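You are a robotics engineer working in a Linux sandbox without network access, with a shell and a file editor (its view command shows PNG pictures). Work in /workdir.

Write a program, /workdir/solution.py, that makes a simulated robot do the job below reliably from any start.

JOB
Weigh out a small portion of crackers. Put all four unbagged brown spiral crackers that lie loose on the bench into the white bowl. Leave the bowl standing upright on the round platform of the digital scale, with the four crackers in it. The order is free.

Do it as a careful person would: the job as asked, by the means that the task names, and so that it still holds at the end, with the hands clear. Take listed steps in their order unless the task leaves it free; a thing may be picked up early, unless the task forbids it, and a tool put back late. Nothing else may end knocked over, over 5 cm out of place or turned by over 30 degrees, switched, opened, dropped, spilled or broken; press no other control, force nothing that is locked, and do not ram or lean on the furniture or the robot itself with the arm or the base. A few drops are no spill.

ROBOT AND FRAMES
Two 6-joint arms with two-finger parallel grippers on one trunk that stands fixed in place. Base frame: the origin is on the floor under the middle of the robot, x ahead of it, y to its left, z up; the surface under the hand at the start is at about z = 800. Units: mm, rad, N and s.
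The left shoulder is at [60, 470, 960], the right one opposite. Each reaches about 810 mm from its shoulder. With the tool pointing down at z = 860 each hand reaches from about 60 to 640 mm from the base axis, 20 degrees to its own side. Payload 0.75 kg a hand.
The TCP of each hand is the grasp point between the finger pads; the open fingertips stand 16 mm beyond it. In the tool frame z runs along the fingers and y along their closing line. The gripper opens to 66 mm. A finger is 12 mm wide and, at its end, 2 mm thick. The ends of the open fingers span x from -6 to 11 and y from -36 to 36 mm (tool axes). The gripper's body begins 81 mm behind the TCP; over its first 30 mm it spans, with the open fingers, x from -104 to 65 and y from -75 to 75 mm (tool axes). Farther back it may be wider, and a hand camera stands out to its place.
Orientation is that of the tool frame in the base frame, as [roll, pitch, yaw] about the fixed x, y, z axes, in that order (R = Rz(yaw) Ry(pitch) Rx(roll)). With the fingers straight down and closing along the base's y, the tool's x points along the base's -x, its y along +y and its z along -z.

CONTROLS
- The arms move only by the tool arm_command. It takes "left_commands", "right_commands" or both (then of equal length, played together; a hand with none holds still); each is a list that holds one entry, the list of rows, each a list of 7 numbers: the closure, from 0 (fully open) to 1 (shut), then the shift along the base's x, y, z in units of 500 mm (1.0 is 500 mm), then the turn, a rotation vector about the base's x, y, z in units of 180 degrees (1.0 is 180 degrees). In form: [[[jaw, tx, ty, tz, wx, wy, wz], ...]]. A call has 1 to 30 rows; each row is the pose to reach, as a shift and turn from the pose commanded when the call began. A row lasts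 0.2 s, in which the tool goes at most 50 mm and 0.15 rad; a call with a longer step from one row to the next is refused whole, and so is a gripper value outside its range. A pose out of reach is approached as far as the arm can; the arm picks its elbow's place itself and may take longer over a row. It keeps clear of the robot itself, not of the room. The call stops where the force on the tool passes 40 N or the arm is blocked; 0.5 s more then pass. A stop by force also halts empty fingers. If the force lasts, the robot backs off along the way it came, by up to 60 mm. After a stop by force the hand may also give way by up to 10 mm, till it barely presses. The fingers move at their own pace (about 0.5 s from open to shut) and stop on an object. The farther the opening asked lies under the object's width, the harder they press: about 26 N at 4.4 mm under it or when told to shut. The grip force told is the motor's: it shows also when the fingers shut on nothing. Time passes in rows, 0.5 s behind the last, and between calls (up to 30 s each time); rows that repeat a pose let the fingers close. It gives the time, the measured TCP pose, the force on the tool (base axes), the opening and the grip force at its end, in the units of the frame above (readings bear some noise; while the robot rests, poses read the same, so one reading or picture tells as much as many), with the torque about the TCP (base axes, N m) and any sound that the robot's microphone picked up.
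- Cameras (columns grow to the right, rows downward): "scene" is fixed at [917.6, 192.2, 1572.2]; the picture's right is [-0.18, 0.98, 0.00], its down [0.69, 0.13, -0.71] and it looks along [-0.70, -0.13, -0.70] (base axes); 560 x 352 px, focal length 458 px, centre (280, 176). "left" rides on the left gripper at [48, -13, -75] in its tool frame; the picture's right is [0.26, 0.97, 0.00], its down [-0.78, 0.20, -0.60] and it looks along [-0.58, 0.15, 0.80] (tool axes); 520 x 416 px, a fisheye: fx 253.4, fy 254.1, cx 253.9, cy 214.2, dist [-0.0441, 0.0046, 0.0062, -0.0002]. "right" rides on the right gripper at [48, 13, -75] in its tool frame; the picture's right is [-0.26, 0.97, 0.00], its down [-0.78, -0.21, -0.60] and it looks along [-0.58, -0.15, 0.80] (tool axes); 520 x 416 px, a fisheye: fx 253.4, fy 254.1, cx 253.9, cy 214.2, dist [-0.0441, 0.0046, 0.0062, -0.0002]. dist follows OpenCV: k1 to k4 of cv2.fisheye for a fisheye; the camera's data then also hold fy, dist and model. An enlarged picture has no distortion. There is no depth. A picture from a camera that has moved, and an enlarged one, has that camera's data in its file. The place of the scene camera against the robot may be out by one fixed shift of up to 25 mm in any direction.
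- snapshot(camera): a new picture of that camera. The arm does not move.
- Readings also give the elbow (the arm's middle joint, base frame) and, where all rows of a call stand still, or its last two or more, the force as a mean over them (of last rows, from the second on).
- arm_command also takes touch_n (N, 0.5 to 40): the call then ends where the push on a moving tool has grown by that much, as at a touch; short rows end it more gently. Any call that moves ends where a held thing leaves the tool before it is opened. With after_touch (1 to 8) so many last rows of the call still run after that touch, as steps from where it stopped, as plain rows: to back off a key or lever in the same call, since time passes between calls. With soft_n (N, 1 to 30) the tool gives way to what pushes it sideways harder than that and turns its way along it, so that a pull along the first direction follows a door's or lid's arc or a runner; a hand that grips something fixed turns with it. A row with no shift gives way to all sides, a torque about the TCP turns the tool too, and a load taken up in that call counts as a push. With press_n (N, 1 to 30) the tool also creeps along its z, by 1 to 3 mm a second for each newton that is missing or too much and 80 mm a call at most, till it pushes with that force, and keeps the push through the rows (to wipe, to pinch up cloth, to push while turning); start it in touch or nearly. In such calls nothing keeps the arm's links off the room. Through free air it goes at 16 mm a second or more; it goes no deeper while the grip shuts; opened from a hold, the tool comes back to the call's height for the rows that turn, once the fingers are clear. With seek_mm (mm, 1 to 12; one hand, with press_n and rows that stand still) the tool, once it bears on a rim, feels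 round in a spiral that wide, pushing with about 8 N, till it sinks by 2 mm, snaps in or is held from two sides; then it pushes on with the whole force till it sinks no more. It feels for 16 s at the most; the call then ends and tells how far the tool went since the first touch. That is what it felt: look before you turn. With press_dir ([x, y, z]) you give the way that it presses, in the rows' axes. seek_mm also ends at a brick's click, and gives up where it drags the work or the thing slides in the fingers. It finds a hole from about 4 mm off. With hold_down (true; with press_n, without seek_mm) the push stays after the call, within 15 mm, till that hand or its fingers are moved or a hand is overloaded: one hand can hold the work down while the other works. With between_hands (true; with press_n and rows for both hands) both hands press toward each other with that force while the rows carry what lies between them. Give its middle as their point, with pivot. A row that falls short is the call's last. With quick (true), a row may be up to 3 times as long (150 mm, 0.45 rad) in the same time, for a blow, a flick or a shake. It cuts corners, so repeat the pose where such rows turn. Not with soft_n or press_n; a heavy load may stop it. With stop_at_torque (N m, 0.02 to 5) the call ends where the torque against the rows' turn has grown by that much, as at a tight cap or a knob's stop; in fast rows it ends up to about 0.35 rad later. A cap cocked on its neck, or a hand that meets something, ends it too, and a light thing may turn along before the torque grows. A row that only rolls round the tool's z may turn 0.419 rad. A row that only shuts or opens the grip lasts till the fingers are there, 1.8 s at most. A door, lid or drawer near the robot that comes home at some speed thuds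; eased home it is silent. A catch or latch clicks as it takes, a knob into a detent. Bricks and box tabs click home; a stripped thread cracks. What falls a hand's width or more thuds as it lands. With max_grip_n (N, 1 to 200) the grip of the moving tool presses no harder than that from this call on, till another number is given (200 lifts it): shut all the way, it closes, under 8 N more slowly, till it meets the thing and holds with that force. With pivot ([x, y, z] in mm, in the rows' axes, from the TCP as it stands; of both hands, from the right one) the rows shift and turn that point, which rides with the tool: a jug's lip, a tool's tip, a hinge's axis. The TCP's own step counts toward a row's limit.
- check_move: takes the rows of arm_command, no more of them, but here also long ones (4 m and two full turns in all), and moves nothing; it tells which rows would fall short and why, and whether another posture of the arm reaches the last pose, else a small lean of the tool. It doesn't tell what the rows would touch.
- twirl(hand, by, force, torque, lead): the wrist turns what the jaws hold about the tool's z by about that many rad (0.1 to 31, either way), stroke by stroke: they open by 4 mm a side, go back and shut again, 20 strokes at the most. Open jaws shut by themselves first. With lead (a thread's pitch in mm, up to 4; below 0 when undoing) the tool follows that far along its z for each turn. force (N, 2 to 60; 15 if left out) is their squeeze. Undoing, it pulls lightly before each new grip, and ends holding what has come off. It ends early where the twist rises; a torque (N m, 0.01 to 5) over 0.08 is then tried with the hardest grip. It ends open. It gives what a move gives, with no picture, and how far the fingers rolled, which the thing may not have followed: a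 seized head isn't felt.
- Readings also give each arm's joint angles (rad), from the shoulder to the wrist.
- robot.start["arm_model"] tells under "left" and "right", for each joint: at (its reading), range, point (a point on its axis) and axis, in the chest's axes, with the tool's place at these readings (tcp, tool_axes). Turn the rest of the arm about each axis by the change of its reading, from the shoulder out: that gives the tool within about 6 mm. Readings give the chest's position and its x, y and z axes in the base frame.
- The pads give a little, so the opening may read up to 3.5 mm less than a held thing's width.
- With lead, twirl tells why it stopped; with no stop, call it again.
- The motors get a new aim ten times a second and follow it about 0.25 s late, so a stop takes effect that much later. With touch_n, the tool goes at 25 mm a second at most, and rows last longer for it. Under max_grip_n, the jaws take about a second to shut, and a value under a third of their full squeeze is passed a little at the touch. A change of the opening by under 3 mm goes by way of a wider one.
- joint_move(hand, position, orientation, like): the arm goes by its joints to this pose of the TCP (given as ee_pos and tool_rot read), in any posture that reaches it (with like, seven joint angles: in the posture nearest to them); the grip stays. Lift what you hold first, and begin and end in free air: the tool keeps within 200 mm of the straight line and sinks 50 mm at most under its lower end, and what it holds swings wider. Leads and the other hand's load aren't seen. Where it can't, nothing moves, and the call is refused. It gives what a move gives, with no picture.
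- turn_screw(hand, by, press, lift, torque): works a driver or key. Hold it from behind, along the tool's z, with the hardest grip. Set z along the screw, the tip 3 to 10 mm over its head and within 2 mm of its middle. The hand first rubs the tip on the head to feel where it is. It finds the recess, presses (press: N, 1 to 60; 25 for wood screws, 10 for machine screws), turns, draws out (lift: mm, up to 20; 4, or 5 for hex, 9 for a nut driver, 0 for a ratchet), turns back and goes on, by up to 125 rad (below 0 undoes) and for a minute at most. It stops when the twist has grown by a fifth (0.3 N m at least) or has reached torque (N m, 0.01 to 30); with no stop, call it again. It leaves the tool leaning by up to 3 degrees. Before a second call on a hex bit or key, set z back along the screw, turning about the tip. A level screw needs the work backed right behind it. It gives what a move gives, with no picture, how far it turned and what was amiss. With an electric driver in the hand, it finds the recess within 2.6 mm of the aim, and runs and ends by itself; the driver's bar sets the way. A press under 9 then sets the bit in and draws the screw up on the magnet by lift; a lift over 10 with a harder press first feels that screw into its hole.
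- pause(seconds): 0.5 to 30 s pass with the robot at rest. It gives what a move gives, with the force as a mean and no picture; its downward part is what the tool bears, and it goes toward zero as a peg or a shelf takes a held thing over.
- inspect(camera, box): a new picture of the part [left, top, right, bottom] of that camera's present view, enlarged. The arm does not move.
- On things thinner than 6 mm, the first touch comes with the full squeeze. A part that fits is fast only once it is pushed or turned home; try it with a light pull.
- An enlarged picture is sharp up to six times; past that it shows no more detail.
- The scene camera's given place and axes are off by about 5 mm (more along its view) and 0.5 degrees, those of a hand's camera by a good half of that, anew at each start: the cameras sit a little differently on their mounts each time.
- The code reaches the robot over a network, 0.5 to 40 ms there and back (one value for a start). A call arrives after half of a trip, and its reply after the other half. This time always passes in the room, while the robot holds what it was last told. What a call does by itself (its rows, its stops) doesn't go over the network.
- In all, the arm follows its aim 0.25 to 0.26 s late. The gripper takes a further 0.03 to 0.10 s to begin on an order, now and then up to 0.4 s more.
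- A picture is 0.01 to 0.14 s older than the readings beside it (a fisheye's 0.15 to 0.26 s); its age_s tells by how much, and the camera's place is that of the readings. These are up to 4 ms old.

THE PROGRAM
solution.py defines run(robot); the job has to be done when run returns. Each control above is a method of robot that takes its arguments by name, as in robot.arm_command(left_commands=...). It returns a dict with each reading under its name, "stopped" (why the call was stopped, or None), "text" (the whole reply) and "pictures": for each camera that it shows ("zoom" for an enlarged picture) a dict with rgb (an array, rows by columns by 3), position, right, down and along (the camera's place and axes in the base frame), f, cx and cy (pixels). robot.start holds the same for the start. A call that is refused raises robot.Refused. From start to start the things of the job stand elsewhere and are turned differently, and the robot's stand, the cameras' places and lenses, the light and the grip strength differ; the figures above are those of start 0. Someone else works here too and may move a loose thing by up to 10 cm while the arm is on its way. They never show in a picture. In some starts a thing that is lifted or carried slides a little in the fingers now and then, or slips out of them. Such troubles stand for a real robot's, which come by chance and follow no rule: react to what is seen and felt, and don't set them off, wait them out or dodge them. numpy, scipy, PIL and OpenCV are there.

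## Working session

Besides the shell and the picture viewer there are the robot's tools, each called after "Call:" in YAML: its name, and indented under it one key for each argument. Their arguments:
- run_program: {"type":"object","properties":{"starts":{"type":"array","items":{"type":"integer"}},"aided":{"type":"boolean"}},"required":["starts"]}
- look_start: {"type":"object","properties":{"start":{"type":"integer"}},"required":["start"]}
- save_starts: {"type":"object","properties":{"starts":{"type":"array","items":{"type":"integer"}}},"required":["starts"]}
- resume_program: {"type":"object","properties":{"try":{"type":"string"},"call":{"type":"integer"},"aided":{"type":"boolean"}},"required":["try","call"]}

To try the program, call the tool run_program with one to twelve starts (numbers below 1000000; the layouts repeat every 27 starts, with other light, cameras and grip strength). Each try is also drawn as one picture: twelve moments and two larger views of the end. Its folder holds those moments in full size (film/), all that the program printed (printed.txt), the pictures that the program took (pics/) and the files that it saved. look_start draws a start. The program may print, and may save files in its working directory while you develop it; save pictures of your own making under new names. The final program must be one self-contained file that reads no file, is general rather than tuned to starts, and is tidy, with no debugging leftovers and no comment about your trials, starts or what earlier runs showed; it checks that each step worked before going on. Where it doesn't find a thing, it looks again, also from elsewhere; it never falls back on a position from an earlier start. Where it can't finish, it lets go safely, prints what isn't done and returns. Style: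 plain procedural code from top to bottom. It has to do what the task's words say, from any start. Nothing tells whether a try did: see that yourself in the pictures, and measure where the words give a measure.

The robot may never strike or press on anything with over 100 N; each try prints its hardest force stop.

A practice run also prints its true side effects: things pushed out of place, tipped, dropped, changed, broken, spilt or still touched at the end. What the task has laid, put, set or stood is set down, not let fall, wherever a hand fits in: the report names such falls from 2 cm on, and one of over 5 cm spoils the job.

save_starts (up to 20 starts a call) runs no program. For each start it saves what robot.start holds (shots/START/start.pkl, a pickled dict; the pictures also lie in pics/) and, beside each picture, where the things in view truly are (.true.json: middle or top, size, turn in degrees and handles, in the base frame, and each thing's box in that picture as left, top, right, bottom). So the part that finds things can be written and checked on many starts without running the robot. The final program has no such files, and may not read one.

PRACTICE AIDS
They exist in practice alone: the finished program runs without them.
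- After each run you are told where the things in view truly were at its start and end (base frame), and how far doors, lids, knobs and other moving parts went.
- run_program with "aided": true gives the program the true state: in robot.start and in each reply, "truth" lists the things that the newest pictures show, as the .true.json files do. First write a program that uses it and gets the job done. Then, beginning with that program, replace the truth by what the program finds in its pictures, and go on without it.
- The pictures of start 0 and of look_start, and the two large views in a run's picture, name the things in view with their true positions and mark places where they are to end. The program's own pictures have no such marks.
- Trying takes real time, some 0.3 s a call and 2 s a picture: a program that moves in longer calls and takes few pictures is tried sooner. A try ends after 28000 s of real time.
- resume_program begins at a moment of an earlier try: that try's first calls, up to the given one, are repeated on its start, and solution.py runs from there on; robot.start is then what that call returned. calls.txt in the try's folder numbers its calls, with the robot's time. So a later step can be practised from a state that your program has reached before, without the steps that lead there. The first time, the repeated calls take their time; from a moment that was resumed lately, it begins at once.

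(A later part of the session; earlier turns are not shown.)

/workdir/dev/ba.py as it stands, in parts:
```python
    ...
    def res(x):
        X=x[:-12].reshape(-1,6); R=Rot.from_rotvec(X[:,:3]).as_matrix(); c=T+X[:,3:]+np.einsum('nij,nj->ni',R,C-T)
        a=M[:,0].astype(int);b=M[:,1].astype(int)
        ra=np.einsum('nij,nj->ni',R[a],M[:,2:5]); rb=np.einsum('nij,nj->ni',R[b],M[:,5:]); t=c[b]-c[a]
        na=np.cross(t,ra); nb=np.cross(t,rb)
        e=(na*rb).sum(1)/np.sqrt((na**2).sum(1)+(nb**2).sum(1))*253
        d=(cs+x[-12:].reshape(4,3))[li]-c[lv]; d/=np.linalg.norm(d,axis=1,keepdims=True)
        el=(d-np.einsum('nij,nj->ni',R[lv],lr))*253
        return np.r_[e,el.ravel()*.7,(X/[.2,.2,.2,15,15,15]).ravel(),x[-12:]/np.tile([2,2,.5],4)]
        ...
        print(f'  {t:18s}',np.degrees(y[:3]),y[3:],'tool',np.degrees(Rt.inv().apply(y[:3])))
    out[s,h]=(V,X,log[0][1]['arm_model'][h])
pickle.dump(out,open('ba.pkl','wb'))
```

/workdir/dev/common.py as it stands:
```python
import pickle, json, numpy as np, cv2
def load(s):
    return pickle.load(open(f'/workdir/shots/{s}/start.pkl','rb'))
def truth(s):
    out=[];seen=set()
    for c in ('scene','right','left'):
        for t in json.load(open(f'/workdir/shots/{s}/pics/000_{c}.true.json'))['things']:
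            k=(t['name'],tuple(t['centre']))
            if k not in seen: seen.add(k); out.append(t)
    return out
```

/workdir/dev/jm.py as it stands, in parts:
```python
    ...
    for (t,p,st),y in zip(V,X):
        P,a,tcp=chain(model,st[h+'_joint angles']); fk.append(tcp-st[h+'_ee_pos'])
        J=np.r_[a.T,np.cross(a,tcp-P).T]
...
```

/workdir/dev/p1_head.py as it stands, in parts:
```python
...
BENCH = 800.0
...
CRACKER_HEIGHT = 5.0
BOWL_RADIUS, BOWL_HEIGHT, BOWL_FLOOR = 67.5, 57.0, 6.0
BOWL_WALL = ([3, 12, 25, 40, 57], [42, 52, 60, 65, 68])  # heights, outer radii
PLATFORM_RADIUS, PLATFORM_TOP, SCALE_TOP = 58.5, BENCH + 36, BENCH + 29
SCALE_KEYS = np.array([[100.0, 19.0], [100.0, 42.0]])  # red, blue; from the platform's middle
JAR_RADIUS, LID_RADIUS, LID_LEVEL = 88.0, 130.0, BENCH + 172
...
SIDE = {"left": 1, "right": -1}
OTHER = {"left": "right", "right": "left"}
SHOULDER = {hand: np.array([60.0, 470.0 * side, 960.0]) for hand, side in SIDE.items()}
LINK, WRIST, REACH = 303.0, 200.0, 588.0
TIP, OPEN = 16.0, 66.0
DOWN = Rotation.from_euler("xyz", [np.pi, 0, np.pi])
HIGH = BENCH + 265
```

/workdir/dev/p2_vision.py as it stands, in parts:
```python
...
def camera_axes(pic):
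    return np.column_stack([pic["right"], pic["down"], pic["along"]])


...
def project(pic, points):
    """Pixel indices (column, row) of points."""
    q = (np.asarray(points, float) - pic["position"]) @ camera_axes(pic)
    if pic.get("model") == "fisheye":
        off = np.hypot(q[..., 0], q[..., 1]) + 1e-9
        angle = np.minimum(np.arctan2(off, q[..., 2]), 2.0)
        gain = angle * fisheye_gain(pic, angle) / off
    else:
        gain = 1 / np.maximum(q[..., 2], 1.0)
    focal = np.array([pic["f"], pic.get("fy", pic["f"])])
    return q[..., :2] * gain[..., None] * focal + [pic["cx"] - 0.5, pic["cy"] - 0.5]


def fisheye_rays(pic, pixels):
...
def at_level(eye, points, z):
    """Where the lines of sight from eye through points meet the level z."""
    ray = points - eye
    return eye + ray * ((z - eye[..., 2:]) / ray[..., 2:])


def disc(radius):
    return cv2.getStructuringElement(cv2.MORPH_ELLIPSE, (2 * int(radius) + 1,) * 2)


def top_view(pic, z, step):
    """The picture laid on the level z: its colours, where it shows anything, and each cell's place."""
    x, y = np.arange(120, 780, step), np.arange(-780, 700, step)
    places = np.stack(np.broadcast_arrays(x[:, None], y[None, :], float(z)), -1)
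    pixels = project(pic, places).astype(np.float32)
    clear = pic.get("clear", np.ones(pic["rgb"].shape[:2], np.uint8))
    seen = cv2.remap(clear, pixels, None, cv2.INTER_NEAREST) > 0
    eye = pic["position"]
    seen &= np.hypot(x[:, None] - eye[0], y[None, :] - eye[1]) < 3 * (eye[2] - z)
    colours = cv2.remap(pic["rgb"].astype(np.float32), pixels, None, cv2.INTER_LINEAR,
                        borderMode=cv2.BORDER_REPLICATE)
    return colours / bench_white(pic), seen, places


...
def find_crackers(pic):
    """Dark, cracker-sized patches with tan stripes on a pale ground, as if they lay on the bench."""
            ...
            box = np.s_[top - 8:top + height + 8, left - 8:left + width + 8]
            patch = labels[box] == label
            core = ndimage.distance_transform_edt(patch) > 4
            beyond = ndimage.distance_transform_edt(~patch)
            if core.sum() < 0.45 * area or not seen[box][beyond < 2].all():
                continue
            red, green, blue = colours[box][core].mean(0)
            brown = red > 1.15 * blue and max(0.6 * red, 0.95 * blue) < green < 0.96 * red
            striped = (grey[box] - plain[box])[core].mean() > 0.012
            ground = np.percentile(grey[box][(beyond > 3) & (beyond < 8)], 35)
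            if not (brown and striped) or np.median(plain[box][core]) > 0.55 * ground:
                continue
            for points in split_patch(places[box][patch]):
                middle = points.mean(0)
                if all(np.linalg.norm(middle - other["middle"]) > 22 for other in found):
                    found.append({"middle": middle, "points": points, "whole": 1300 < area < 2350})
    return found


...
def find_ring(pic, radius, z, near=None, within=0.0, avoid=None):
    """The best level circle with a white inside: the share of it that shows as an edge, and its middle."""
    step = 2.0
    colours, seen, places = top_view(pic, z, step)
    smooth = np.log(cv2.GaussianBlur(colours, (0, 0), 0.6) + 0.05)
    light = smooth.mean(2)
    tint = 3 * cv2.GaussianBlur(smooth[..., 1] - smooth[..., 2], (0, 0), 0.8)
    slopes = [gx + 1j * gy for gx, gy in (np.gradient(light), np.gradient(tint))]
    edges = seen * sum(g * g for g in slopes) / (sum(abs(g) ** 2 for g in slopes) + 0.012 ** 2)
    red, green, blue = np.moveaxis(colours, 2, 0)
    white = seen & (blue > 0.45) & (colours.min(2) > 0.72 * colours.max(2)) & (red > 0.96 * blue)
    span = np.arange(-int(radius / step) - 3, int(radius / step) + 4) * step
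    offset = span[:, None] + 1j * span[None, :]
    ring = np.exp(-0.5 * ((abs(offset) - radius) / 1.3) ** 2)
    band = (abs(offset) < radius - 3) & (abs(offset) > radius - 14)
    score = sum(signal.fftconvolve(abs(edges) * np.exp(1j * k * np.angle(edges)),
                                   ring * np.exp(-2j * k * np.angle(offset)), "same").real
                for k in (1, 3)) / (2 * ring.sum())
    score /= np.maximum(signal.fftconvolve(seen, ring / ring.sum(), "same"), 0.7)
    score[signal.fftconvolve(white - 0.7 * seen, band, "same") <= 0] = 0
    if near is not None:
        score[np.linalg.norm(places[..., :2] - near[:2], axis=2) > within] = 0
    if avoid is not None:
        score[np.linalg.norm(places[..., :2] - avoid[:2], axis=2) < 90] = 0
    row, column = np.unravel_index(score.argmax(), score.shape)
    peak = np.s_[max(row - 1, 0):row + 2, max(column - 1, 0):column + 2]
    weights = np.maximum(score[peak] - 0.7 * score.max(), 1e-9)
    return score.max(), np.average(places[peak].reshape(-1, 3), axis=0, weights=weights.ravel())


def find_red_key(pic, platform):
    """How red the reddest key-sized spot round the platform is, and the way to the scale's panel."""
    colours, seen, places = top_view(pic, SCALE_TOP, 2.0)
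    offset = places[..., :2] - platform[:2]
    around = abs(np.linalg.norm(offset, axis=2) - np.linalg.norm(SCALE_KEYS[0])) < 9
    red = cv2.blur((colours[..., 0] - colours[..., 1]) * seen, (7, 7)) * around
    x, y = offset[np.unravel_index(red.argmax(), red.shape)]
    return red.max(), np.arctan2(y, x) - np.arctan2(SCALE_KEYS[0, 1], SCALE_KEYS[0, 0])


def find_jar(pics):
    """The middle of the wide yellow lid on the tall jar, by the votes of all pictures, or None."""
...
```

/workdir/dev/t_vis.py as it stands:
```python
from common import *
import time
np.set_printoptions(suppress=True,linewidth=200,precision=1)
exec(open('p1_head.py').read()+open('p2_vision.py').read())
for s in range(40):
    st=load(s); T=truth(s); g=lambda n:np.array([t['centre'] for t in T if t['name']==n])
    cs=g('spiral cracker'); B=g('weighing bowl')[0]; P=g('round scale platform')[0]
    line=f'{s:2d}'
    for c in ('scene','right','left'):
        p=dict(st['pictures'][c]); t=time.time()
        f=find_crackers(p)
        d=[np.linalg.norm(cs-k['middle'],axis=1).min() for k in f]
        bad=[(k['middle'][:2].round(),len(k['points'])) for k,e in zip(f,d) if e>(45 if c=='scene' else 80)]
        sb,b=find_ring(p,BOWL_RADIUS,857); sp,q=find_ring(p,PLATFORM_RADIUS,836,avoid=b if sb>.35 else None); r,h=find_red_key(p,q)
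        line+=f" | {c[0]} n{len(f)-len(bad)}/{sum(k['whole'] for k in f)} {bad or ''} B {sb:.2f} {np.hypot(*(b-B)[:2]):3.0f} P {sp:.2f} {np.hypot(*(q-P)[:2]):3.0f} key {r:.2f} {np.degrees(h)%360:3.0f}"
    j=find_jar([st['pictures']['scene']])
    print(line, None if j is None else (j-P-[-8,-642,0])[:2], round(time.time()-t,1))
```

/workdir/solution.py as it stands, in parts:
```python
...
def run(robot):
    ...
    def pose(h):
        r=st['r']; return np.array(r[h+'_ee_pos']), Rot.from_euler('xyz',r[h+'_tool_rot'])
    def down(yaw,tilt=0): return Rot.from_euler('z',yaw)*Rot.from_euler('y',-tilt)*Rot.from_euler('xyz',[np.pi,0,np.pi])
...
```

```bash
cd /workdir/dev; python3 - <<'E'
s=open('p2_vision.py').read()
s=s.replace('''def top_view(pic, z, step):
    """The picture laid on the level z: its colours, where it shows anything, and each cell's place."""
    x, y = np.arange(120, 780, step), np.arange(-780, 700, step)
''','''def top_view(pic, z, step, area=WORK_AREA):
    """The picture laid on the level z: its colours, where it shows anything, and each cell's place."""
    x, y = (np.arange(low, high, step) for low, high in zip(*area))
''')
s=s.replace('''            striped = (grey[box] - plain[box])[core].mean() > 0.012
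            ground = np.percentile(grey[box][(beyond > 3) & (beyond < 8)], 35)
            if not (brown and striped) or np.median(plain[box][core]) > 0.55 * ground:
''','''            one_hue = np.std(np.diff(colours[box][core], axis=1), axis=0).max() < 0.07
            striped = (grey[box] - plain[box])[core].mean() > 0.012
            ground = np.percentile(colours[box][(beyond > 3) & (beyond < 8)].min(1), 40)
            if not (brown and one_hue and striped) or np.median(plain[box][core]) > 0.55 * ground:
''')
s=s.replace('''    colours, seen, places = top_view(pic, z, step)
    smooth''','''    area = WORK_AREA if near is None else (near[:2] - within - radius - 8, near[:2] + within + radius + 8)
    colours, seen, places = top_view(pic, z, step, area)
    smooth''')
s=s.replace("top_view(pic, SCALE_TOP, 2.0)","top_view(pic, SCALE_TOP, 2.0, (platform[:2] - 130, platform[:2] + 130))")
open('p2_vision.py','w').write(s)
s=open('p1_head.py').read()
s=s.replace("HIGH = BENCH + 265\n","HIGH = BENCH + 265  # at this height the fingers pass over everything\nWORK_AREA = ((120, -780), (720, 780))\n")
open('p1_head.py','w').write(s)
E
cat > p3_pose.py <<'E'
# ---------------------------------------------------------------- poses

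def wrap(angle):
    return (angle + np.pi) % (2 * np.pi) - np.pi


def direction(angle):
    return np.stack([np.cos(angle), np.sin(angle), np.zeros_like(angle)], -1)


def apart(a, b):
    """Distance as seen from above."""
    return np.linalg.norm(a[..., :2] - b[..., :2], axis=-1)


def bearing(hand, point):
    return np.arctan2(point[..., 1] - SHOULDER[hand][1], point[..., 0] - SHOULDER[hand][0])


def rotation(pose):
    return (Rotation.from_rotvec(pose[..., 3:] * [1, 1, 0])
            * Rotation.from_rotvec(pose[..., 3:] * [0, 0, 1]) * DOWN)


def as_pose(hand, position, turn):
    axis = np.cross([0, 0, -1], turn.apply([0, 0, 1]))
    sine = np.clip(np.linalg.norm(axis), 1e-9, 1)
    lean = axis * np.arcsin(sine) / sine
    yaw = (Rotation.from_rotvec(-lean) * turn * DOWN.inv()).as_rotvec()[2]
    ahead = bearing(hand, position)
    return np.r_[position, lean[:2], ahead + wrap(yaw - ahead)]


def shifted(pose, shift):
    pose = pose.copy()
    pose[..., :3] += shift
    return pose


def backed(pose, distance):
    """The pose drawn back along the fingers."""
    return shifted(pose, rotation(pose).apply([0, 0, -distance]))


def tip_poses(points, yaws, leans, towards):
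    """Poses with the fingertips at the points, the fingers leaning so far towards these bearings."""
    poses = np.zeros((len(yaws), 6))
    poses[:, :3] = points
    poses[:, 3:] = np.column_stack([leans * np.sin(towards), -leans * np.cos(towards), yaws])
    return backed(poses, TIP)


def combinations(*values):
    return [grid.ravel() for grid in np.meshgrid(*values)]


# ---------------------------------------------------------------- where the hands truly are
# The readings are off by some degrees and millimetres. Each hand picture has an unknown error (turn
# about the TCP, shift); the errors are fitted so that the pictures agree with each other and with the
# bench, under the belief that similar postures have similar errors.

def read_pose(w, hand):
    turn = Rotation.from_euler("xyz", w["read"][hand + "_tool_rot"])
    return as_pose(hand, np.array(w["read"][hand + "_ee_pos"], float), turn)


def posture(w, hand):
    """The joint angles, and how errors of the joints, of the whole hand and of its camera move the view."""
    model, angles = w["robot"].start["arm_model"][hand], np.array(w["read"][hand + "_joint angles"])
    turn, origin, points, axes = np.eye(3), np.array(w["read"]["chest position"], float), [], []
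    for axis, point, change in zip(np.array(model["axis"]), np.array(model["point"]), angles - model["at"]):
        if axis.any():
            points.append(origin + turn @ point)
            axes.append(turn @ axis)
            joint = Rotation.from_rotvec(axis * change).as_matrix()
            origin, turn = origin + turn @ (point - joint @ point), turn @ joint
    pose = read_pose(w, hand)
    joints = np.hstack([axes, np.cross(axes, pose[:3] - points)]).T
    effects = np.hstack([joints, np.eye(6), np.kron(np.eye(2), rotation(pose).as_matrix())])
    return {"side": SIDE[hand], "angles": angles, "effects": effects, "tcp": pose[:3], "order": w["looks"]}


def error_covariance(first, second, with_mount=True):
    def pair(key):
        return np.array([p[key] for p in first])[:, None] - np.array([p[key] for p in second])[None]

    def variances(joints, turn, shift, mount_turn=0.0, mount_shift=0.0):
        rest = np.repeat([np.radians(turn), shift, np.radians(mount_turn), mount_shift], 3)
        return np.r_[np.radians(joints), rest] ** 2

    unlike = (pair("angles") ** 2).sum(2, keepdims=True)
    fixed = variances([1.5, 0.7, 1.0, 3.0, 2.5, 1.5], 0.8, 1.5, 0.3 * with_mount, 2.0 * with_mount)
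    slow = variances([0.2, 0.2, 0.2, 0.6, 0.6, 0.4], 0.7, 1.0) * np.exp(-unlike / 2)
    play = variances([0.1, 0.07, 0.07, 0.3, 0.2, 0.2], 0.3, 0.5) * np.exp(-unlike / 0.2)
    total = (fixed + slow + play * 0.7 ** abs(pair("order"))[..., None]) * (pair("side") == 0)[..., None]
    blocks = np.einsum("aik,abk,bjk->aibj", [p["effects"] for p in first], total,
                       [p["effects"] for p in second], optimize=True)
    return blocks.reshape(6 * len(first), 6 * len(second))


def pose_error(w, hand, with_mount):
    if not w["views"]:
        return np.zeros(6)
    return error_covariance([posture(w, hand)], w["views"], with_mount) @ w["weights"]


def true_pose(w, hand):
    pose, error = read_pose(w, hand), pose_error(w, hand, False)
    return as_pose(hand, pose[:3] + error[3:], Rotation.from_rotvec(error[:3]) * rotation(pose))


def true_camera(w, hand, pic):
    tcp, error = read_pose(w, hand)[:3], pose_error(w, hand, True)
    turn = Rotation.from_rotvec(error[:3]).as_matrix()
    return dict(pic, position=tcp + error[3:] + turn @ (pic["position"] - tcp),
                **{name: turn @ pic[name] for name in ("right", "down", "along")})


def add_view(w, hand, pic):
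    """Links a picture to earlier ones by shared features and by the crackers on the bench."""
    mask = cv2.erode(pic["clear"], disc(4))
    keys, codes = cv2.SIFT_create(600, contrastThreshold=0.02).detectAndCompute(
        cv2.cvtColor(pic["rgb"], cv2.COLOR_RGB2GRAY), mask)
    if len(keys) < 10:
        return
    guess = true_camera(w, hand, pic)
    marks = [c["middle"] for c in loose_crackers(w, guess) if c["whole"] and c["middle"][2] < BENCH + 5]
    to_read = camera_axes(pic) @ camera_axes(guess).T
    view = dict(posture(w, hand), eye=pic["position"], along=pic["along"], codes=codes,
                rays=fisheye_rays(pic, np.array([key.pt for key in keys]) - 0.25),
                marks=[(mark, to_read @ (mark - guess["position"])) for mark in marks])
    views, new = w["views"], len(w["views"])
    unlike = [np.linalg.norm(v["eye"] - view["eye"]) + 150 * np.linalg.norm(v["along"] - view["along"])
              for v in views]
    for old in np.argsort(unlike)[:8]:
        if np.linalg.norm(views[old]["eye"] - view["eye"]) > 20:
            for best, next_best in cv2.BFMatcher().knnMatch(views[old]["codes"], codes, k=2):
                if best.distance < 0.7 * next_best.distance:
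                    w["features"].append([old, new, *views[old]["rays"][best.queryIdx], *view["rays"][best.trainIdx]])
        w["marks"] += [[old, new, *old_ray, *ray] for old_mark, old_ray in views[old]["marks"]
                       for mark, ray in view["marks"] if apart(old_mark, mark) < 30]
    w["errors"] = np.vstack([w["errors"], pose_error(w, hand, True)])
    views.append(view)
    fit_errors(w)


def feature_misfit(eyes, rays):
    """By how many pixels two lines of sight miss each other."""
    normals = [np.cross(eyes[1] - eyes[0], ray) for ray in rays]
    size = np.sqrt(sum((n ** 2).sum(1, keepdims=True) for n in normals)) + 1e-9
    return 250 * (normals[0] * rays[1]).sum(1, keepdims=True) / size


def mark_misfit(eyes, rays):
    """How far apart two lines of sight to one cracker meet the bench, against what is to be expected."""
    hits = [at_level(eye, eye + ray, BENCH + CRACKER_HEIGHT / 2) for eye, ray in zip(eyes, rays)]
    slant = sum(np.linalg.norm(ray, axis=1, keepdims=True) / abs(ray[:, 2:]) for ray in rays)
    return (hits[0] - hits[1])[:, :2] / (0.7 * slant)


def fit_errors(w):
    views, errors = w["views"], w["errors"]
    tcps, eyes = (np.array([view[key] for view in views]) for key in ("tcp", "eye"))
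    unit = np.array([0.004] * 3 + [1.0] * 3)
    belief = np.linalg.inv(error_covariance(views, views) + np.diag(np.tile((0.15 * unit) ** 2, len(views))))
    prior = belief.copy()
    for first in np.unique([view["side"] for view in views], return_index=True)[1]:
        prior[6 * first + 3:6 * first + 6, 6 * first + 3:6 * first + 6] += np.eye(3) / 4.5 ** 2

    def misfits(misfit, links, nudge):
        ends = [links[:, k].astype(int) for k in (0, 1)]
        moved = [errors + nudge[:6], errors + nudge[6:]]
        turns = [Rotation.from_rotvec(error[:, :3]) for error in moved]
        return misfit([(tcps + moved[k][:, 3:] + turns[k].apply(eyes - tcps))[ends[k]] for k in (0, 1)],
                      [np.einsum("nij,nj->ni", turns[k].as_matrix()[ends[k]], links[:, 2 + 3 * k:5 + 3 * k])
                       for k in (0, 1)])

    kinds = [(misfit, np.array(w[key])) for misfit, key in ((feature_misfit, "features"), (mark_misfit, "marks"))
             if w[key]]
    for tolerance in (10, 5, 2.5, 1.5, 1.2, 1.2):
        matrix, vector = prior.copy(), prior @ errors.ravel()
        for misfit, links in kinds:
            miss = misfits(misfit, links, np.zeros(12))
            slopes = np.stack([(misfits(misfit, links, nudge) - miss) / nudge.sum()
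                               for nudge in np.diag(np.tile(0.01 * unit, 2))], -1)
            trust = 1.2 / tolerance / (1 + (miss ** 2).sum(1, keepdims=True) / (2 * tolerance ** 2))
            columns = (6 * links[:, :2, None].astype(int) + np.arange(6)).reshape(-1, 1, 12)
            system = sparse.csr_matrix(((slopes * trust[..., None]).ravel(),
                                        np.broadcast_to(columns, slopes.shape).ravel(),
                                        12 * np.arange(miss.size + 1)), shape=(miss.size, errors.size))
            matrix += (system.T @ system).toarray()
            vector += system.T @ (miss * trust).ravel()
        errors -= np.linalg.solve(matrix, vector).reshape(-1, 6)
    w["weights"] = belief @ errors.ravel()


E
cat > p4_motion.py <<'E'
# ---------------------------------------------------------------- room and reach

def finger_points(gap, side):
    """Points on the edges of one finger, in the tool frame."""
    return np.array([[x, side * (gap / 2 + out), z] for z in np.linspace(TIP, -81, 13)
                     for grown in [min((TIP - z) / 58, 1)]
                     for x in (-6 - 11 * grown, 0, 7 + 19 * grown) for out in (0, 3 + 22 * grown)])


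def wrist_and_elbow(hand, poses):
    wrist = backed(poses, WRIST)[:, :3]
    span = wrist - SHOULDER[hand]
    length = np.linalg.norm(span, axis=1)
    rise = np.arcsin(span[:, 2] / length) + np.arccos(np.minimum(length / (2 * LINK), 1))
    upper = direction(bearing(hand, wrist)) * np.cos(rise)[:, None] + np.outer(np.sin(rise), [0, 0, 1])
    return wrist, SHOULDER[hand] + LINK * upper


def reachable(hand, poses):
    wrist, elbow = wrist_and_elbow(hand, poses)
    straight = ((wrist - elbow) * (poses[:, :3] - wrist)).sum(1) / (LINK * WRIST)
    return ((np.linalg.norm(wrist - SHOULDER[hand], axis=1) < REACH) & (apart(wrist, SHOULDER[hand]) > 165)
            & (straight < 0.9) & (abs(poses[:, 5] - bearing(hand, wrist)) < 2.3))


def raised(hand, pose, z):
    """The pose lifted to z, and drawn in as far as the arm's length asks."""
    pose = shifted(pose, [0, 0, max(z - pose[2], 0)])
    wrist = backed(pose, WRIST)[:3]
    limit = np.sqrt(REACH ** 2 - (wrist[2] - SHOULDER[hand][2]) ** 2)
    return shifted(pose, -direction(bearing(hand, wrist)) * max(apart(wrist, SHOULDER[hand]) - limit, 0))


def outside(*excesses):
    """Signed distance to a shape, from how far a point lies beyond each of its bounds."""
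    excess = np.stack(np.broadcast_arrays(*excesses))
    return np.linalg.norm(np.maximum(excess, 0), axis=0) + np.minimum(excess.max(0), 0)


def on_scale(w, points):
    """Points in the scale's own axes: from the platform's middle towards the panel, and across."""
    return (points - w["platform"]) @ direction(w["panel"] + np.array([0, np.pi / 2])).T


def beside_scale(w, points):
    local = on_scale(w, points)
    return outside(abs(local[..., 0] - 30) - 85, abs(local[..., 1]) - 52) - 10


def room(w, hand, poses, gap, bowl="solid", crackers=()):
    """For each pose, the least distance from hand and forearm to the things, less a margin for each."""
    body = ([[x, y, -93, 16] for x in (-17, 17) for y in np.linspace(-62, 62, 7)]
            + [[-77, 0, -112, 36], [48, -13 * SIDE[hand], -82, 17]] + [[0, 0, z, 42] for z in (-135, -165, -200)])
    fingers = np.vstack([finger_points(gap, side) for side in (1, -1)])
    local = np.vstack([fingers, np.array(body)[:, :3]])
    wrist, elbow = wrist_and_elbow(hand, poses)
    forearm = wrist[:, None] + np.linspace(0.15, 1, 6)[:, None] * (elbow - wrist)[:, None]
    points = np.einsum("nij,kj->nki", rotation(poses).as_matrix(), local) + poses[:, None, :3]
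    points = np.concatenate([points, forearm], 1)
    radii = np.r_[np.zeros(len(fingers)), np.array(body)[:, 3], np.full(6, 40)]
    z = points[..., 2]
    gaps = [np.full(z.shape, 200.0)]
    if w["jar"] is not None:
        out = apart(points, w["jar"])
        gaps += [outside(out - LID_RADIUS, abs(z - LID_LEVEL - 5) - 20) - 18,
                 outside(out - JAR_RADIUS, z - LID_LEVEL) - 8]
    if w["platform"] is not None:
        gaps += [outside(beside_scale(w, points) - 2, z - SCALE_TOP),
                 outside(apart(points, w["platform"]) - PLATFORM_RADIUS - 2, z - PLATFORM_TOP)]
        gaps += [outside(apart(on_scale(w, points), key) - 16, z - SCALE_TOP - 12) for key in SCALE_KEYS]
    if w["bowl"] is not None and bowl != "held":
        out = apart(points, w["bowl"]) - np.interp(z - w["bowl"][2], *BOWL_WALL)
        gaps.append(outside(out if bowl == "solid" else abs(out + 1.5) - 1.5, z - w["bowl"][2] - BOWL_HEIGHT) - 4)
    gaps += [outside(apart(points, middle) - 27, z - middle[2] - 15) for middle in crackers]
    return (np.min(gaps, axis=0) - radii).min(1)


def pose_costs(w, hand, poses, backs, gap, **things):
    """How cramped each pose and the way to it along the fingers is; infinite where it can't be done."""
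    usable = np.all([reachable(hand, backed(poses, back)) for back in backs], axis=0)
    costs = np.full(len(poses), np.inf)
    if usable.any():
        least = np.min([room(w, hand, backed(poses[usable], back), gap, **things) for back in backs], axis=0)
        costs[usable] = np.where(least > -3, (np.maximum(12 - least, 0) / 4) ** 2, np.inf)
    return costs + 0.3 * (poses[:, 5] - bearing(hand, poses)) ** 2


# ---------------------------------------------------------------- moving

def send(w, hand, poses, **options):
    """Plays poses as rows. Raises RuntimeError if the call is stopped."""
    start = w["aim"][hand]
    rows = np.column_stack([np.full(len(poses), 1 - w["gap"][hand] / OPEN), (poses[:, :3] - start[:3]) / 500,
                            (rotation(poses) * rotation(start).inv()).as_rotvec() / np.pi])
    w["read"] = w["robot"].arm_command(**{hand + "_commands": [rows.tolist()]}, **options)
    if w["read"]["stopped"]:
        w["aim"][hand] = read_pose(w, hand)
        raise RuntimeError(w["read"]["stopped"])
    w["aim"][hand] = poses[-1]


def drive(w, hand, change, stride):
    """Changes the commanded pose, easing in and out, by about stride mm a row."""
    count = int(np.ceil(max(np.linalg.norm(change[:3]) / stride,
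                            (np.linalg.norm(change[3:5]) + abs(change[5])) / 0.1, 1)))
    share = np.arange(1, count + 1) / count
    share = np.r_[share - 0.4 * np.sin(2 * np.pi * share) / (2 * np.pi), 1]
    poses = w["aim"][hand] + np.outer(share, change)
    for first in range(0, len(poses), 20):
        send(w, hand, poses[first:first + 20])


def move(w, hand, goal, stride=32.0):
    """Goes to a pose, to within the joints' lag."""
    drive(w, hand, goal + read_pose(w, hand) - true_pose(w, hand) - w["aim"][hand], stride)


def home_in(w, hand, goal, stride=12.0):
    """Goes by what is still missing, which takes the lag out once the joints keep their direction."""
    drive(w, hand, goal - true_pose(w, hand), stride)


def travel(w, hand, goal, stride=32.0):
    """Goes to a pose by the lowest route that has room."""
    here = true_pose(w, hand)
    routes = [[goal]]
    for z in np.linspace(max(here[2], goal[2]), max(here[2], goal[2], HIGH), 4):
        up, over = raised(hand, here, z), raised(hand, goal, z)
        middle = (up[:3] + over[:3]) / 2
        turning = [raised(hand, np.r_[middle, end[3:]], z) for end in (up, over)]
        routes += [[up, over, goal], [up, *turning, over, goal]]
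    gap = w["read"][hand + "_finger_gap"]
    enough = min(room(w, hand, np.array([here, goal]), gap).min() - 1, 15)
    least = [room(w, hand, np.vstack([np.linspace(a, b, 20) for a, b in zip([here] + route, route)]), gap).min()
             for route in routes]
    for pose in routes[np.argmax(np.minimum(least, enough))]:
        if not np.allclose(pose, here, rtol=0, atol=[3, 3, 3, 0.02, 0.02, 0.02]):
            move(w, hand, pose, stride)
            here = pose


def set_gap(w, hand, gap, **options):
    w["gap"][hand] = min(gap, OPEN)
    send(w, hand, np.tile(w["aim"][hand], (3, 1)), **options)
    return w["read"][hand + "_finger_gap"]


def touch_down(w, hand, lowest):
    """Sinks in small steps till the hand stops following; says whether it did so above the lowest TCP height."""
    step, lags, forces = 1.5, [], []
    for _ in range(45):
        send(w, hand, np.tile(shifted(w["aim"][hand], [0, 0, -step]), (3, 1)))
        lags.append(read_pose(w, hand)[2] - w["aim"][hand][2])
        forces.append(w["read"].get(hand + "_mean force", w["read"][hand + "_wrist_force"])[2])
        if lags[-1] - min(lags[-4:]) > 1.2 and forces[-1] - min(forces[-4:]) > 4:
            return True
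        if true_pose(w, hand)[2] < lowest:
            break
    return False


def park(w, hand):
    travel(w, hand, np.array([250, 420 * SIDE[hand], HIGH + 15, 0, 0, -0.2 * SIDE[hand]]))


E
cat > p5_job.py <<'E'
# ---------------------------------------------------------------- looking

def clear_of_fingers(w, hand, pic):
    """The part of a hand picture that shows the room."""
    clear = np.zeros(pic["rgb"].shape[:2], np.uint8)
    cv2.circle(clear, (int(pic["cx"]), int(pic["cy"])), int(pic["f"]), 1, -1)
    pose = read_pose(w, hand)
    rail = np.array([[x, y, -81] for x in (-30, 25) for y in np.linspace(-75, 75, 9)])
    for part in [finger_points(w["read"][hand + "_finger_gap"], side) for side in (1, -1)] + [rail]:
        outline = project(pic, pose[:3] + rotation(pose).apply(part))
        cv2.fillConvexPoly(clear, cv2.convexHull(outline.astype(np.int32)), 0)
    return cv2.erode(clear, disc(3))


def loose_crackers(w, pic):
    """The crackers in a picture that aren't in the bowl, each at the height of what it lies on."""
    eye, loose = pic["position"], []
    for cracker in find_crackers(pic):
        middle, ground = cracker["middle"], BENCH
        if w["bowl"] is not None:
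            if apart(at_level(eye, middle, w["bowl"][2] + BOWL_HEIGHT), w["bowl"]) < BOWL_RADIUS:
                continue
        if w["platform"] is not None:
            if apart(at_level(eye, middle, PLATFORM_TOP), w["platform"]) < PLATFORM_RADIUS:
                ground = PLATFORM_TOP
            elif beside_scale(w, at_level(eye, middle, SCALE_TOP)) < 0:
                ground = SCALE_TOP
        points = at_level(eye, cracker["points"], ground + CRACKER_HEIGHT / 2)
        loose.append(dict(cracker, points=points, middle=points.mean(0)))
    return loose


def locate_bowl(w, pic, within=135.0):
    """Updates the middle of the bowl's foot, on the bench or on the platform; says whether it was seen."""
    score, rim = find_ring(pic, BOWL_RADIUS, BENCH + BOWL_HEIGHT, w["bowl"], within)
    if w["platform"] is not None:
        score, rim = max((score, rim), find_ring(pic, BOWL_RADIUS, PLATFORM_TOP + BOWL_HEIGHT, w["platform"], 60),
                         key=lambda found: found[0])
    if score > 0.45:
        w["bowl"] = rim - [0, 0, BOWL_HEIGHT]
    return score > 0.45


def locate_scale(w, pic):
    """Updates the middle of the platform and the way to the panel; says whether they were seen."""
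    bowl = None if w["bowl"] is None else at_level(pic["position"], w["bowl"] + [0, 0, 40], PLATFORM_TOP)
    score, platform = find_ring(pic, PLATFORM_RADIUS, PLATFORM_TOP, w["platform"], 135.0, bowl)
    red, panel = find_red_key(pic, platform)
    if score > 0.5 and red > 0.12:
        w["platform"], w["panel"] = platform, panel
    return score > 0.5 and red > 0.12


def look(w, hand):
    """A new hand picture with the camera's true place."""
    pic = dict(w["robot"].snapshot(camera=hand)["pictures"][hand])
    pic["clear"] = clear_of_fingers(w, hand, pic)
    if w["gap"][hand] > 0:
        w["looks"] += 1
        add_view(w, hand, pic)
    return true_camera(w, hand, pic)


def note_things(w, pic):
    """Brings the places of the bowl, the scale and the loose crackers up to date from a view from above."""
    locate_bowl(w, pic)
    locate_scale(w, pic)
    crackers = loose_crackers(w, pic)
    fresh = [cracker["middle"] for cracker in crackers]
    w["loose"] = fresh + [old for old in w["loose"] if all(apart(old, new) > 45 for new in fresh)
                          and not shows_bare(w, pic, old)]
    return crackers


def shows_bare(w, pic, place):
    """Whether the picture shows that no cracker lies at this place."""
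    colours, seen, _ = top_view(pic, place[2], 3.0, (place[:2] - 24, place[:2] + 24))
    hidden = w["bowl"] is not None and apart(
        at_level(pic["position"], place, w["bowl"][2] + BOWL_HEIGHT), w["bowl"]) < BOWL_RADIUS + 20
    return seen.all() and not hidden and np.mean(colours[..., 1] < 0.45) < 0.1


def look_at(w, hand, point, distance):
    """Points the fingers at a place from that far and takes a picture."""
    ahead = bearing(hand, point)
    yaws, leans, towards = combinations(ahead + np.arange(-1.5, 1.6, 0.5), np.arange(0, 0.95, 0.1),
                                        ahead + np.arange(-3, 4) * np.pi / 3)
    poses = backed(tip_poses(point, yaws, leans, towards), distance)
    costs = pose_costs(w, hand, poses, [0], OPEN + 20) + 8 * leans ** 2
    if not np.isfinite(costs.min()):
        raise RuntimeError(f"the {hand} hand can't get a view of {np.round(point)}")
    travel(w, hand, poses[costs.argmin()])
    return look(w, hand)


def survey(w, wide):
    """Looks over the bench with the scene camera, then with each hand from several high places."""
    pics = [w["robot"].snapshot(camera="scene")["pictures"]["scene"]]
    w["loose"] = []
    if wide and not locate_bowl(w, pics[0]):
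        w["bowl"] = None
    note_things(w, pics[0])
    stations = [(260, 170, 0.0), (400, 190, -0.5), (390, 370, 0.0)]
    if wide:
        stations += [(330, 590, 0.5), (480, 400, -1.2), (330, 100, -1.8), (200, 60, -0.6)]
    for hand in ("left", "right"):
        if true_pose(w, hand)[2] < HIGH - 5:
            move(w, hand, raised(hand, true_pose(w, hand), HIGH))
        for x, y, yaw in stations:
            travel(w, hand, np.array([x, y * SIDE[hand], HIGH, 0, 0, yaw * SIDE[hand]]))
            pics.append(look(w, hand))
        park(w, hand)
        pics.append(look(w, hand))
    pics[1:] = [refitted(w, pic) for pic in pics[1:]]
    for pic in pics[1:]:
        note_things(w, pic)
    w["jar"] = find_jar(pics)


# ---------------------------------------------------------------- the crackers

def plan_grasp(w, hand, cracker):
    """The cheapest pose across the cracker's narrow side with both fingertips level, and its cost."""
    middle = cracker["middle"]
    yaws, leans = combinations(bearing(hand, middle) + np.arange(-2.2, 2.25, 0.1), np.arange(-0.72, 0.73, 0.08))
    across = (cracker["points"] - middle) @ direction(yaws + np.pi / 2).T
    along = (cracker["points"] - middle) @ direction(yaws).T
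    strip = np.where(abs(along) < 10, across, 0)
    widths = np.ptp(across, axis=0)
    points = middle + direction(yaws + np.pi / 2) * ((strip.max(0) + strip.min(0)) / 2)[:, None]
    points += direction(yaws) * np.clip(15 * leans, -4, 4)[:, None]
    points[:, 2] = middle[2] - CRACKER_HEIGHT / 2 + 6 * abs(np.sin(leans))
    poses = tip_poses(points, yaws, leans, yaws)
    others = [other for other in w["loose"] if 35 < apart(other, middle) < 120]
    costs = pose_costs(w, hand, poses, [1, 40, 80], OPEN, crackers=others)
    costs += (widths - widths.min()) / 3 + np.maximum(np.ptp(strip, axis=0) - 52, 0) + 14 * leans ** 2
    for place, yaw in w["missed"]:
        costs += 5 * (apart(place, middle) < 30) * (abs(np.sin(yaws - yaw)) < 0.3)
    return poses[costs.argmin()], costs.min()


def plan_release(w, hand, held_lean, gap):
    """The cheapest pose that holds a cracker just over those in the bowl, and its cost."""
    ahead = bearing(hand, w["bowl"])
    yaws, leans, aside = combinations(ahead + np.arange(-2.0, 2.1, 0.25), np.arange(-0.64, 0.65, 0.08), [0, 6, 12])
    points = w["bowl"] + direction(yaws) * (aside * np.sign(leans))[:, None]
    points[:, 2] += BOWL_FLOOR + 5 + 4 * w["in_bowl"] + 25 * abs(np.sin(leans - held_lean))
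    poses = tip_poses(points, yaws, leans, yaws)
    costs = pose_costs(w, hand, poses, [0, 30, 60, 90], gap + 10, bowl="hollow")
    costs += 12 * (leans - held_lean) ** 2 + 4 * leans ** 2 + aside / 8 + 0.3 * abs(yaws - w["aim"][hand][5])
    return poses[costs.argmin()], costs.min()


def nearest_cracker(crackers, place, within):
    close = [cracker for cracker in crackers if apart(cracker["middle"], place) < within]
    if not close:
        raise RuntimeError("the cracker isn't where it was last seen")
    return min(close, key=lambda cracker: apart(cracker["middle"], place))


def forget_cracker(w, place):
    w["loose"] = [other for other in w["loose"] if apart(other, place) > 20]


def check_cracker_held(w, hand):
    if w["read"][hand + "_finger_gap"] < 15:
        raise RuntimeError("the cracker isn't between the fingers")


def pick_cracker(w, hand, place):
    """Takes up the cracker near this place; returns the lean at which the hand holds it level."""
    forget_cracker(w, place)
    cracker = nearest_cracker(note_things(w, look_at(w, hand, place, 160)), place, 60)
    grasp, cost = plan_grasp(w, hand, cracker)
    if not np.isfinite(cost):
        w["cramped"].append((cracker["middle"], hand))
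        raise RuntimeError(f"the {hand} hand has no room at the cracker")
    travel(w, hand, backed(grasp, 80))
    for back in (55, 25):
        home_in(w, hand, backed(grasp, back))
        seen = nearest_cracker(loose_crackers(w, look(w, hand)), cracker["middle"], 14)
        grasp, cracker = shifted(grasp, seen["middle"] - cracker["middle"]), seen
    w["missed"].append((cracker["middle"], grasp[5]))
    for height in (14, 7):
        home_in(w, hand, shifted(grasp, [0, 0, height]), 5.0)
    if not touch_down(w, hand, grasp[2] - 12):
        raise RuntimeError("the fingers didn't meet the bench")
    w["holding"] = (hand, "cracker", true_pose(w, hand))
    set_gap(w, hand, 0, max_grip_n=14)
    check_cracker_held(w, hand)
    forget_cracker(w, cracker["middle"])
    move(w, hand, raised(hand, backed(grasp, 80), BENCH + BOWL_HEIGHT + TIP + 40), 14.0)
    check_cracker_held(w, hand)
    w["missed"].pop()
    return grasp[3] * np.sin(grasp[5]) - grasp[4] * np.cos(grasp[5])


def brown_in_bowl(w, pic):
    """The area of cracker that shows on the bowl's floor."""
    colours, seen, places = top_view(pic, w["bowl"][2] + 12, 2.0, (w["bowl"][:2] - 60, w["bowl"][:2] + 60))
    red, _, blue = np.moveaxis(cv2.blur(colours, (5, 5)), 2, 0)
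    return 4 * np.sum(seen & (apart(places, w["bowl"]) < 58) & (blue < 0.45) & (red > 1.15 * blue))


def lay_in_bowl(w, hand, held_lean):
    gap = w["read"][hand + "_finger_gap"]
    for _ in range(4):
        planned = w["bowl"]
        release, cost = plan_release(w, hand, held_lean, gap)
        if not np.isfinite(cost):
            raise RuntimeError(f"the {hand} hand can't reach into the bowl")
        travel(w, hand, backed(release, 90), 22.0)
        check_cracker_held(w, hand)
        if locate_bowl(w, look(w, hand), 110):
            if apart(w["bowl"], planned) < 15:
                break
        elif not (locate_bowl(w, w["robot"].snapshot(camera="scene")["pictures"]["scene"])
                  and apart(w["bowl"], planned) > 40):
            locate_bowl(w, look_at(w, hand, planned, 200))
    else:
        raise RuntimeError("the bowl isn't under the hand")
    release = shifted(release, w["bowl"] - planned)
    for back in (60, 25, 0):
        home_in(w, hand, backed(release, back), 9.0)
    set_gap(w, hand, gap + 10)
    w["holding"] = None
    w["in_bowl"] += 1
    move(w, hand, backed(release, 100), 14.0)
    set_gap(w, hand, OPEN)
    pic = look_at(w, hand, w["bowl"], 180)
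    note_things(w, pic)
    if brown_in_bowl(w, pic) < 800:
        w["in_bowl"] = 0
        raise RuntimeError("no cracker shows in the bowl")


# ---------------------------------------------------------------- the bowl

def rim_poses(foot, sides, flips):
    """Poses that pinch the bowl's wall at these bearings from its middle, the fingers along the wall."""
    points = foot + direction(sides) * (np.interp(PINCH_HEIGHT, *BOWL_WALL) - 1) + [0, 0, PINCH_HEIGHT]
    return tip_poses(points, sides + flips, np.full(len(sides), WALL_SLOPE), sides + np.pi)


def plan_carry(w, hand, goal):
    """The cheapest pair of poses that take the bowl by its rim and stand it at the goal, and their cost."""
    first, last, flips = combinations(np.arange(-1.8, 1.9, 0.2), np.arange(-1.8, 1.9, 0.2), [-np.pi / 2, -1.5 * np.pi])
    sides = bearing(hand, w["bowl"]) + np.pi + first, bearing(hand, goal) + np.pi + last
    takes, leaves = rim_poses(w["bowl"], sides[0], flips), rim_poses(goal, sides[1], flips)
    costs = sum(pose_costs(w, hand, poses, [0, 40, 80], RIM_GAP, bowl="held") for poses in (takes, leaves))
    costs += np.where(reachable(hand, shifted(takes, [0, 0, 60])) & reachable(hand, shifted(leaves, [0, 0, 30])),
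                      (sides[0] - sides[1]) ** 2 + first ** 2 + last ** 2, np.inf)
    return takes[costs.argmin()], leaves[costs.argmin()], costs.min()


def carry_bowl(w, hand, goal):
    if not locate_bowl(w, look_at(w, hand, w["bowl"], 190)):
        raise RuntimeError("the bowl isn't where it was last seen")
    planned = w["bowl"]
    take, leave, cost = plan_carry(w, hand, goal)
    if not np.isfinite(cost):
        raise RuntimeError(f"the {hand} hand can't carry the bowl there")
    travel(w, hand, backed(take, 100))
    home_in(w, hand, backed(take, 70))
    if not locate_bowl(w, look(w, hand), 60) or apart(w["bowl"], planned) > 15:
        raise RuntimeError("the bowl isn't under the hand")
    take = shifted(take, w["bowl"] - planned)
    set_gap(w, hand, RIM_GAP)
    for back in (35, 12, 0):
        home_in(w, hand, backed(take, back), 9.0)
    w["holding"] = (hand, "bowl", true_pose(w, hand))
    set_gap(w, hand, 0, max_grip_n=200)
    level = take[2] - w["bowl"][2] + PLATFORM_TOP + 16
    move(w, hand, raised(hand, take, level), 8.0)
    home_in(w, hand, raised(hand, take, level), 8.0)
    look(w, hand)
    w["robot"].snapshot(camera="scene")
    home_in(w, hand, raised(hand, leave, level), 14.0)
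    look(w, hand)
    home_in(w, hand, shifted(leave, [0, 0, 10]), 5.0)
    home_in(w, hand, shifted(leave, [0, 0, 7]), 5.0)
    touch_down(w, hand, leave[2] - 10)
    look(w, hand)
    set_gap(w, hand, RIM_GAP)
    w["holding"] = None
    w["bowl"] = goal
    move(w, hand, backed(leave, 80), 10.0)
    set_gap(w, hand, OPEN)
    locate_bowl(w, look_at(w, hand, w["bowl"], 170))


# ---------------------------------------------------------------- the job

def run(robot):
    w = {"robot": robot, "read": robot.start, "gap": {hand: OPEN for hand in SIDE}, "holding": None,
         "looks": 0, "views": [], "features": [], "marks": [], "errors": np.zeros((0, 6)),
         "bowl": None, "platform": None, "jar": None, "loose": [], "in_bowl": 0, "missed": [], "cramped": []}
    w["aim"] = {hand: read_pose(w, hand) for hand in SIDE}
    survey(w, False)
    for _ in range(7):
        if not w["loose"]:
            break
        place = min(w["loose"], key=lambda p: p[1])
        hand = "left" if place[1] > 0 else "right"
        try:
            park(w, OTHER[hand])
            lay_in_bowl(w, hand, pick_cracker(w, hand, place))
        except RuntimeError as trouble:
            print("TROUBLE", trouble)
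            set_gap(w, hand, OPEN)
            move(w, hand, backed(true_pose(w, hand), 70))
    park(w, "right")
    locate_scale(w, look_at(w, "left", w["platform"], 150))
    carry_bowl(w, "left", w["platform"])
    park(w, "left")
E
python3 - <<'E'
s=open('p3_pose.py').read()
a=s.index('def true_camera'); b=s.index('def add_view')
s=s[:a]+'''def corrected(pic, error):
    """The picture with its camera moved from where it was read by this error."""
    read, turn = pic["as_read"], Rotation.from_rotvec(error[:3]).as_matrix()
    return dict(pic, position=pic["tcp"] + error[3:] + turn @ (read["position"] - pic["tcp"]),
                **{name: turn @ read[name] for name in ("right", "down", "along")})


'''+s[b:]
s=s.replace("guess = true_camera(w, hand, pic)","error = pose_error(w, hand, True)\n    guess = corrected(pic, error)")
s=s.replace('''    w["errors"] = np.vstack([w["errors"], pose_error(w, hand, True)])
''','''    pic["view"] = new
    w["errors"] = np.vstack([w["errors"], error])
''')
open('p3_pose.py','w').write(s)
s=open('p5_job.py').read()
s=s.replace('''    pic = dict(w["robot"].snapshot(camera=hand)["pictures"][hand])
    pic["clear"] = clear_of_fingers(w, hand, pic)
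''','''    pic = w["robot"].snapshot(camera=hand)["pictures"][hand]
    pic = dict(pic, as_read=pic, tcp=read_pose(w, hand)[:3], clear=clear_of_fingers(w, hand, pic))
''').replace("return true_camera(w, hand, pic)","return corrected(pic, pose_error(w, hand, True))")
s=s.replace("pics[1:] = [refitted(w, pic) for pic in pics[1:]]",'pics = [corrected(pic, w["errors"][pic["view"]]) if "view" in pic else pic for pic in pics]')
open('p5_job.py','w').write(s)
s=open('p1_head.py').read()
s=s.replace("PLATFORM_RADIUS,","PINCH_HEIGHT, WALL_SLOPE, RIM_GAP = 35.0, 0.2, 30.0  # how the fingers take the bowl's wall\nPLATFORM_RADIUS,",1)
open('p1_head.py','w').write(s)
E
cat > p9_dev.py <<'E'


# ======== DEV ========
import pickle, time, traceback
np.set_printoptions(suppress=True, linewidth=220, precision=1)
_LOG = []; _W = {}
def _fmt(p): return f"{np.round(p[:3],1)} {np.round(np.degrees(p[3:]),1)}"
class _Rob:
    def __init__(s, r): s._r = r; s.start = r.start; s.Refused = r.Refused; s.n = 0; _LOG.append(('start', {}, r.start))
    def __getattr__(s, k):
        def f(**a):
            s.n += 1
            r = getattr(s._r, k)(**a); _LOG.append((k, a, r))
            if r.get('truth') and k == 'snapshot':
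                t = [(x['name'][:6], [int(v) for v in x['centre']], x['tilt']) for x in r['truth'] if x['name'] in ('spiral cracker', 'weighing bowl')]
                new = [x for x in t if x not in _W.setdefault('t', [])]
                if new: print('      TRUTH', new); _W['t'] += new
            return r
        return f
def _wrap(name, post):
    g = globals(); f = g.get(name)
    if f is None: return
    def h(*a, **k):
        if post is None: print(f"[{a[0]['robot'].n} t={a[0]['read']['time_s']}] {name}", *[np.round(x, 2) if isinstance(x, (np.ndarray, float)) else x for x in a[1:] if not isinstance(x, dict)])
        r = f(*a, **k)
        if post: post(r, *a, **k)
        return r
    g[name] = h
def _send(r, w, hand, poses, **k):
    R = w['read']; print(f"    .{w['robot'].n} {hand[0]} true {_fmt(true_pose(w,hand))} lag {_fmt(read_pose(w,hand)-w['aim'][hand])} F {np.array(R.get(hand+'_mean force',R[hand+'_wrist_force']))} gap {R[hand+'_finger_gap']} {R[hand+'_finger_force']}", *[l for l in R['text'].split('\n') if 'sound' in l or 'heard' in l])
def _look(r, w, hand):
    e = pose_error(w, hand, True); n = len(w['views']) - 1
    print(f"  [{w['robot'].n}] look {hand} err {np.degrees(e[:3])} {e[3:]} links {sum(f[1]==n for f in w['features'])} {sum(f[1]==n for f in w['marks'])}")
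_wrap('send', _send); _wrap('look', _look)
_wrap('find_ring', lambda r, pic, rad, *a, **k: print(f"      ring {rad} {r[0]:.2f} {r[1]}") if r[0] > .3 and not pic.get('quiet') else 0)
_wrap('note_things', lambda r, w, pic: print('   things bowl', w['bowl'], 'plat', w['platform'], 'loose', *w['loose'], [len(c['points']) for c in r]))
_wrap('find_jar', lambda r, p: print('   jar', r))
_wrap('brown_in_bowl', lambda r, *a: print('   brown', r))
_wrap('nearest_cracker', lambda r, *a: print('   cracker', r['middle'], len(r['points'])))
_wrap('plan_grasp', lambda r, *a: print('   grasp', _fmt(r[0]), round(r[1], 1)))
_wrap('plan_release', lambda r, *a: print('   release', a[1], _fmt(r[0]), round(r[1], 1)))
_wrap('plan_carry', lambda r, *a: print('   carry', a[1], _fmt(r[0]), _fmt(r[1]), round(r[2], 1)))
_wrap('find_tilted_bowl', lambda r, *a, **k: print('   tilted', *[np.round(x, 2).tolist() for x in r]))
for _n in ('survey', 'pick_cracker', 'lay_in_bowl', 'carry_bowl', 'touch_down', 'let_go', 'recover'): _wrap(_n, None)
_run = run
def run(robot):
    t = time.process_time()
    try: _run(_Rob(robot))
    except Exception: traceback.print_exc(file=__import__('sys').stdout); print('CRASH')
    finally: pickle.dump(_LOG, open('log.pkl', 'wb'))
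    print('cpu', round(time.process_time() - t)); print(' ' * 3000)
E
cat > build.sh <<'E'
cd /workdir/dev; cat p1_head.py p2_vision.py p3_pose.py p4_motion.py p5_job.py > core.py
if [ "$1" = final ]; then cp core.py ../solution.py; else cat core.py $2 p9_dev.py > ../solution.py; fi
python3 -m py_compile ../solution.py
E
sh build.sh; python3 t_vis.py | sed 's/B [-0-9. ]* P [-0-9. ]*key [-0-9. ]*//g' | grep -v 's n4/4  [^(]*$'
```

```text
16 | s n4/6 [(array([707., 459.]), 1025), (array([702., 419.]), 1224)] | r n3/3  | l n2/2  None 0.3
26 | s n4/3  | r n3/3  | l n2/1  [-7.7 -1.6] 0.3
32 | s n4/3  | r n4/4  | l n2/1  [10.5 22. ] 0.4
33 | s n5/5  | r n2/2  | l n2/2  None 0.4
```

Call:
run_program:
  starts: [0]
  aided: true

```text
start 0: the program ran to its end; ended at 270 s after 200 calls; force stops 0; side effects: loose cracker on the floor; picture: runs/005_start0/film.png
truly, at the start (base frame, mm): spiral cracker middle [474.0, -95.0, 802.0], turned -157.0 degrees; weighing bowl middle [335.0, 4.0, 828.0], turned 20.0 degrees; spiral cracker middle [287.0, -144.0, 803.0], turned 173.0 degrees; spiral cracker middle [334.0, -285.0, 803.0], turned -28.0 degrees; spiral cracker middle [412.0, 405.0, 803.0], turned -31.0 degrees; round scale platform middle [480.0, 170.0, 831.0], turned -90.0 degrees; power key middle [380.0, 151.0, 826.0], slid to -0.0 (shut 0.0, open 2.0); tare key middle [380.0, 128.0, 826.0], slid to -0.0 (shut 0.0, open 2.0); digital scale middle [450.0, 170.0, 814.0], turned -90.0 degrees; label bowl middle [672.0, 243.0, 822.0], turned -90.0 degrees; snack label middle [676.0, 241.0, 810.0], turned -112.0 degrees; see-through lid middle [563.0, -291.0, 806.0], turned -42.0 degrees
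truly, at the end (base frame, mm): spiral cracker middle [462.0, 177.0, 848.0], turned 149.0 degrees; weighing bowl middle [468.0, 165.0, 864.0], turned 17.0 degrees; spiral cracker middle [459.0, 172.0, 842.0], turned -176.0 degrees; spiral cracker middle [213.0, -367.0, 3.0], turned -79.0 degrees; spiral cracker middle [440.0, 197.0, 864.0], turned -142.0 degrees; round scale platform middle [481.0, 168.0, 831.0], turned -89.0 degrees; bucket lid middle [472.0, -472.0, 981.0], turned -90.0 degrees; round flowered jar middle [469.0, -468.0, 886.0], turned 110.0 degrees; power key middle [381.0, 150.0, 826.0], slid to -0.0 (shut 0.0, open 2.0); tare key middle [380.0, 127.0, 826.0], slid to -0.0 (shut 0.0, open 2.0); digital scale middle [451.0, 169.0, 814.0], turned -90.0 degrees; see-through lid middle [563.0, -291.0, 806.0], turned -42.0 degrees
truly, parts that move: power key slides from 0 (shut) to 2 (open) mm: -0 at the start, -0 to -0 on the way, -0 at the end; tare key slides from 0 (shut) to 2 (open) mm: -0 at the start, -0 to -0 on the way, -0 at the end; tape roll turns from 0 (shut) to 360 (open) degrees: 0 at the start, 0 to 0 on the way, 0 at the end
```

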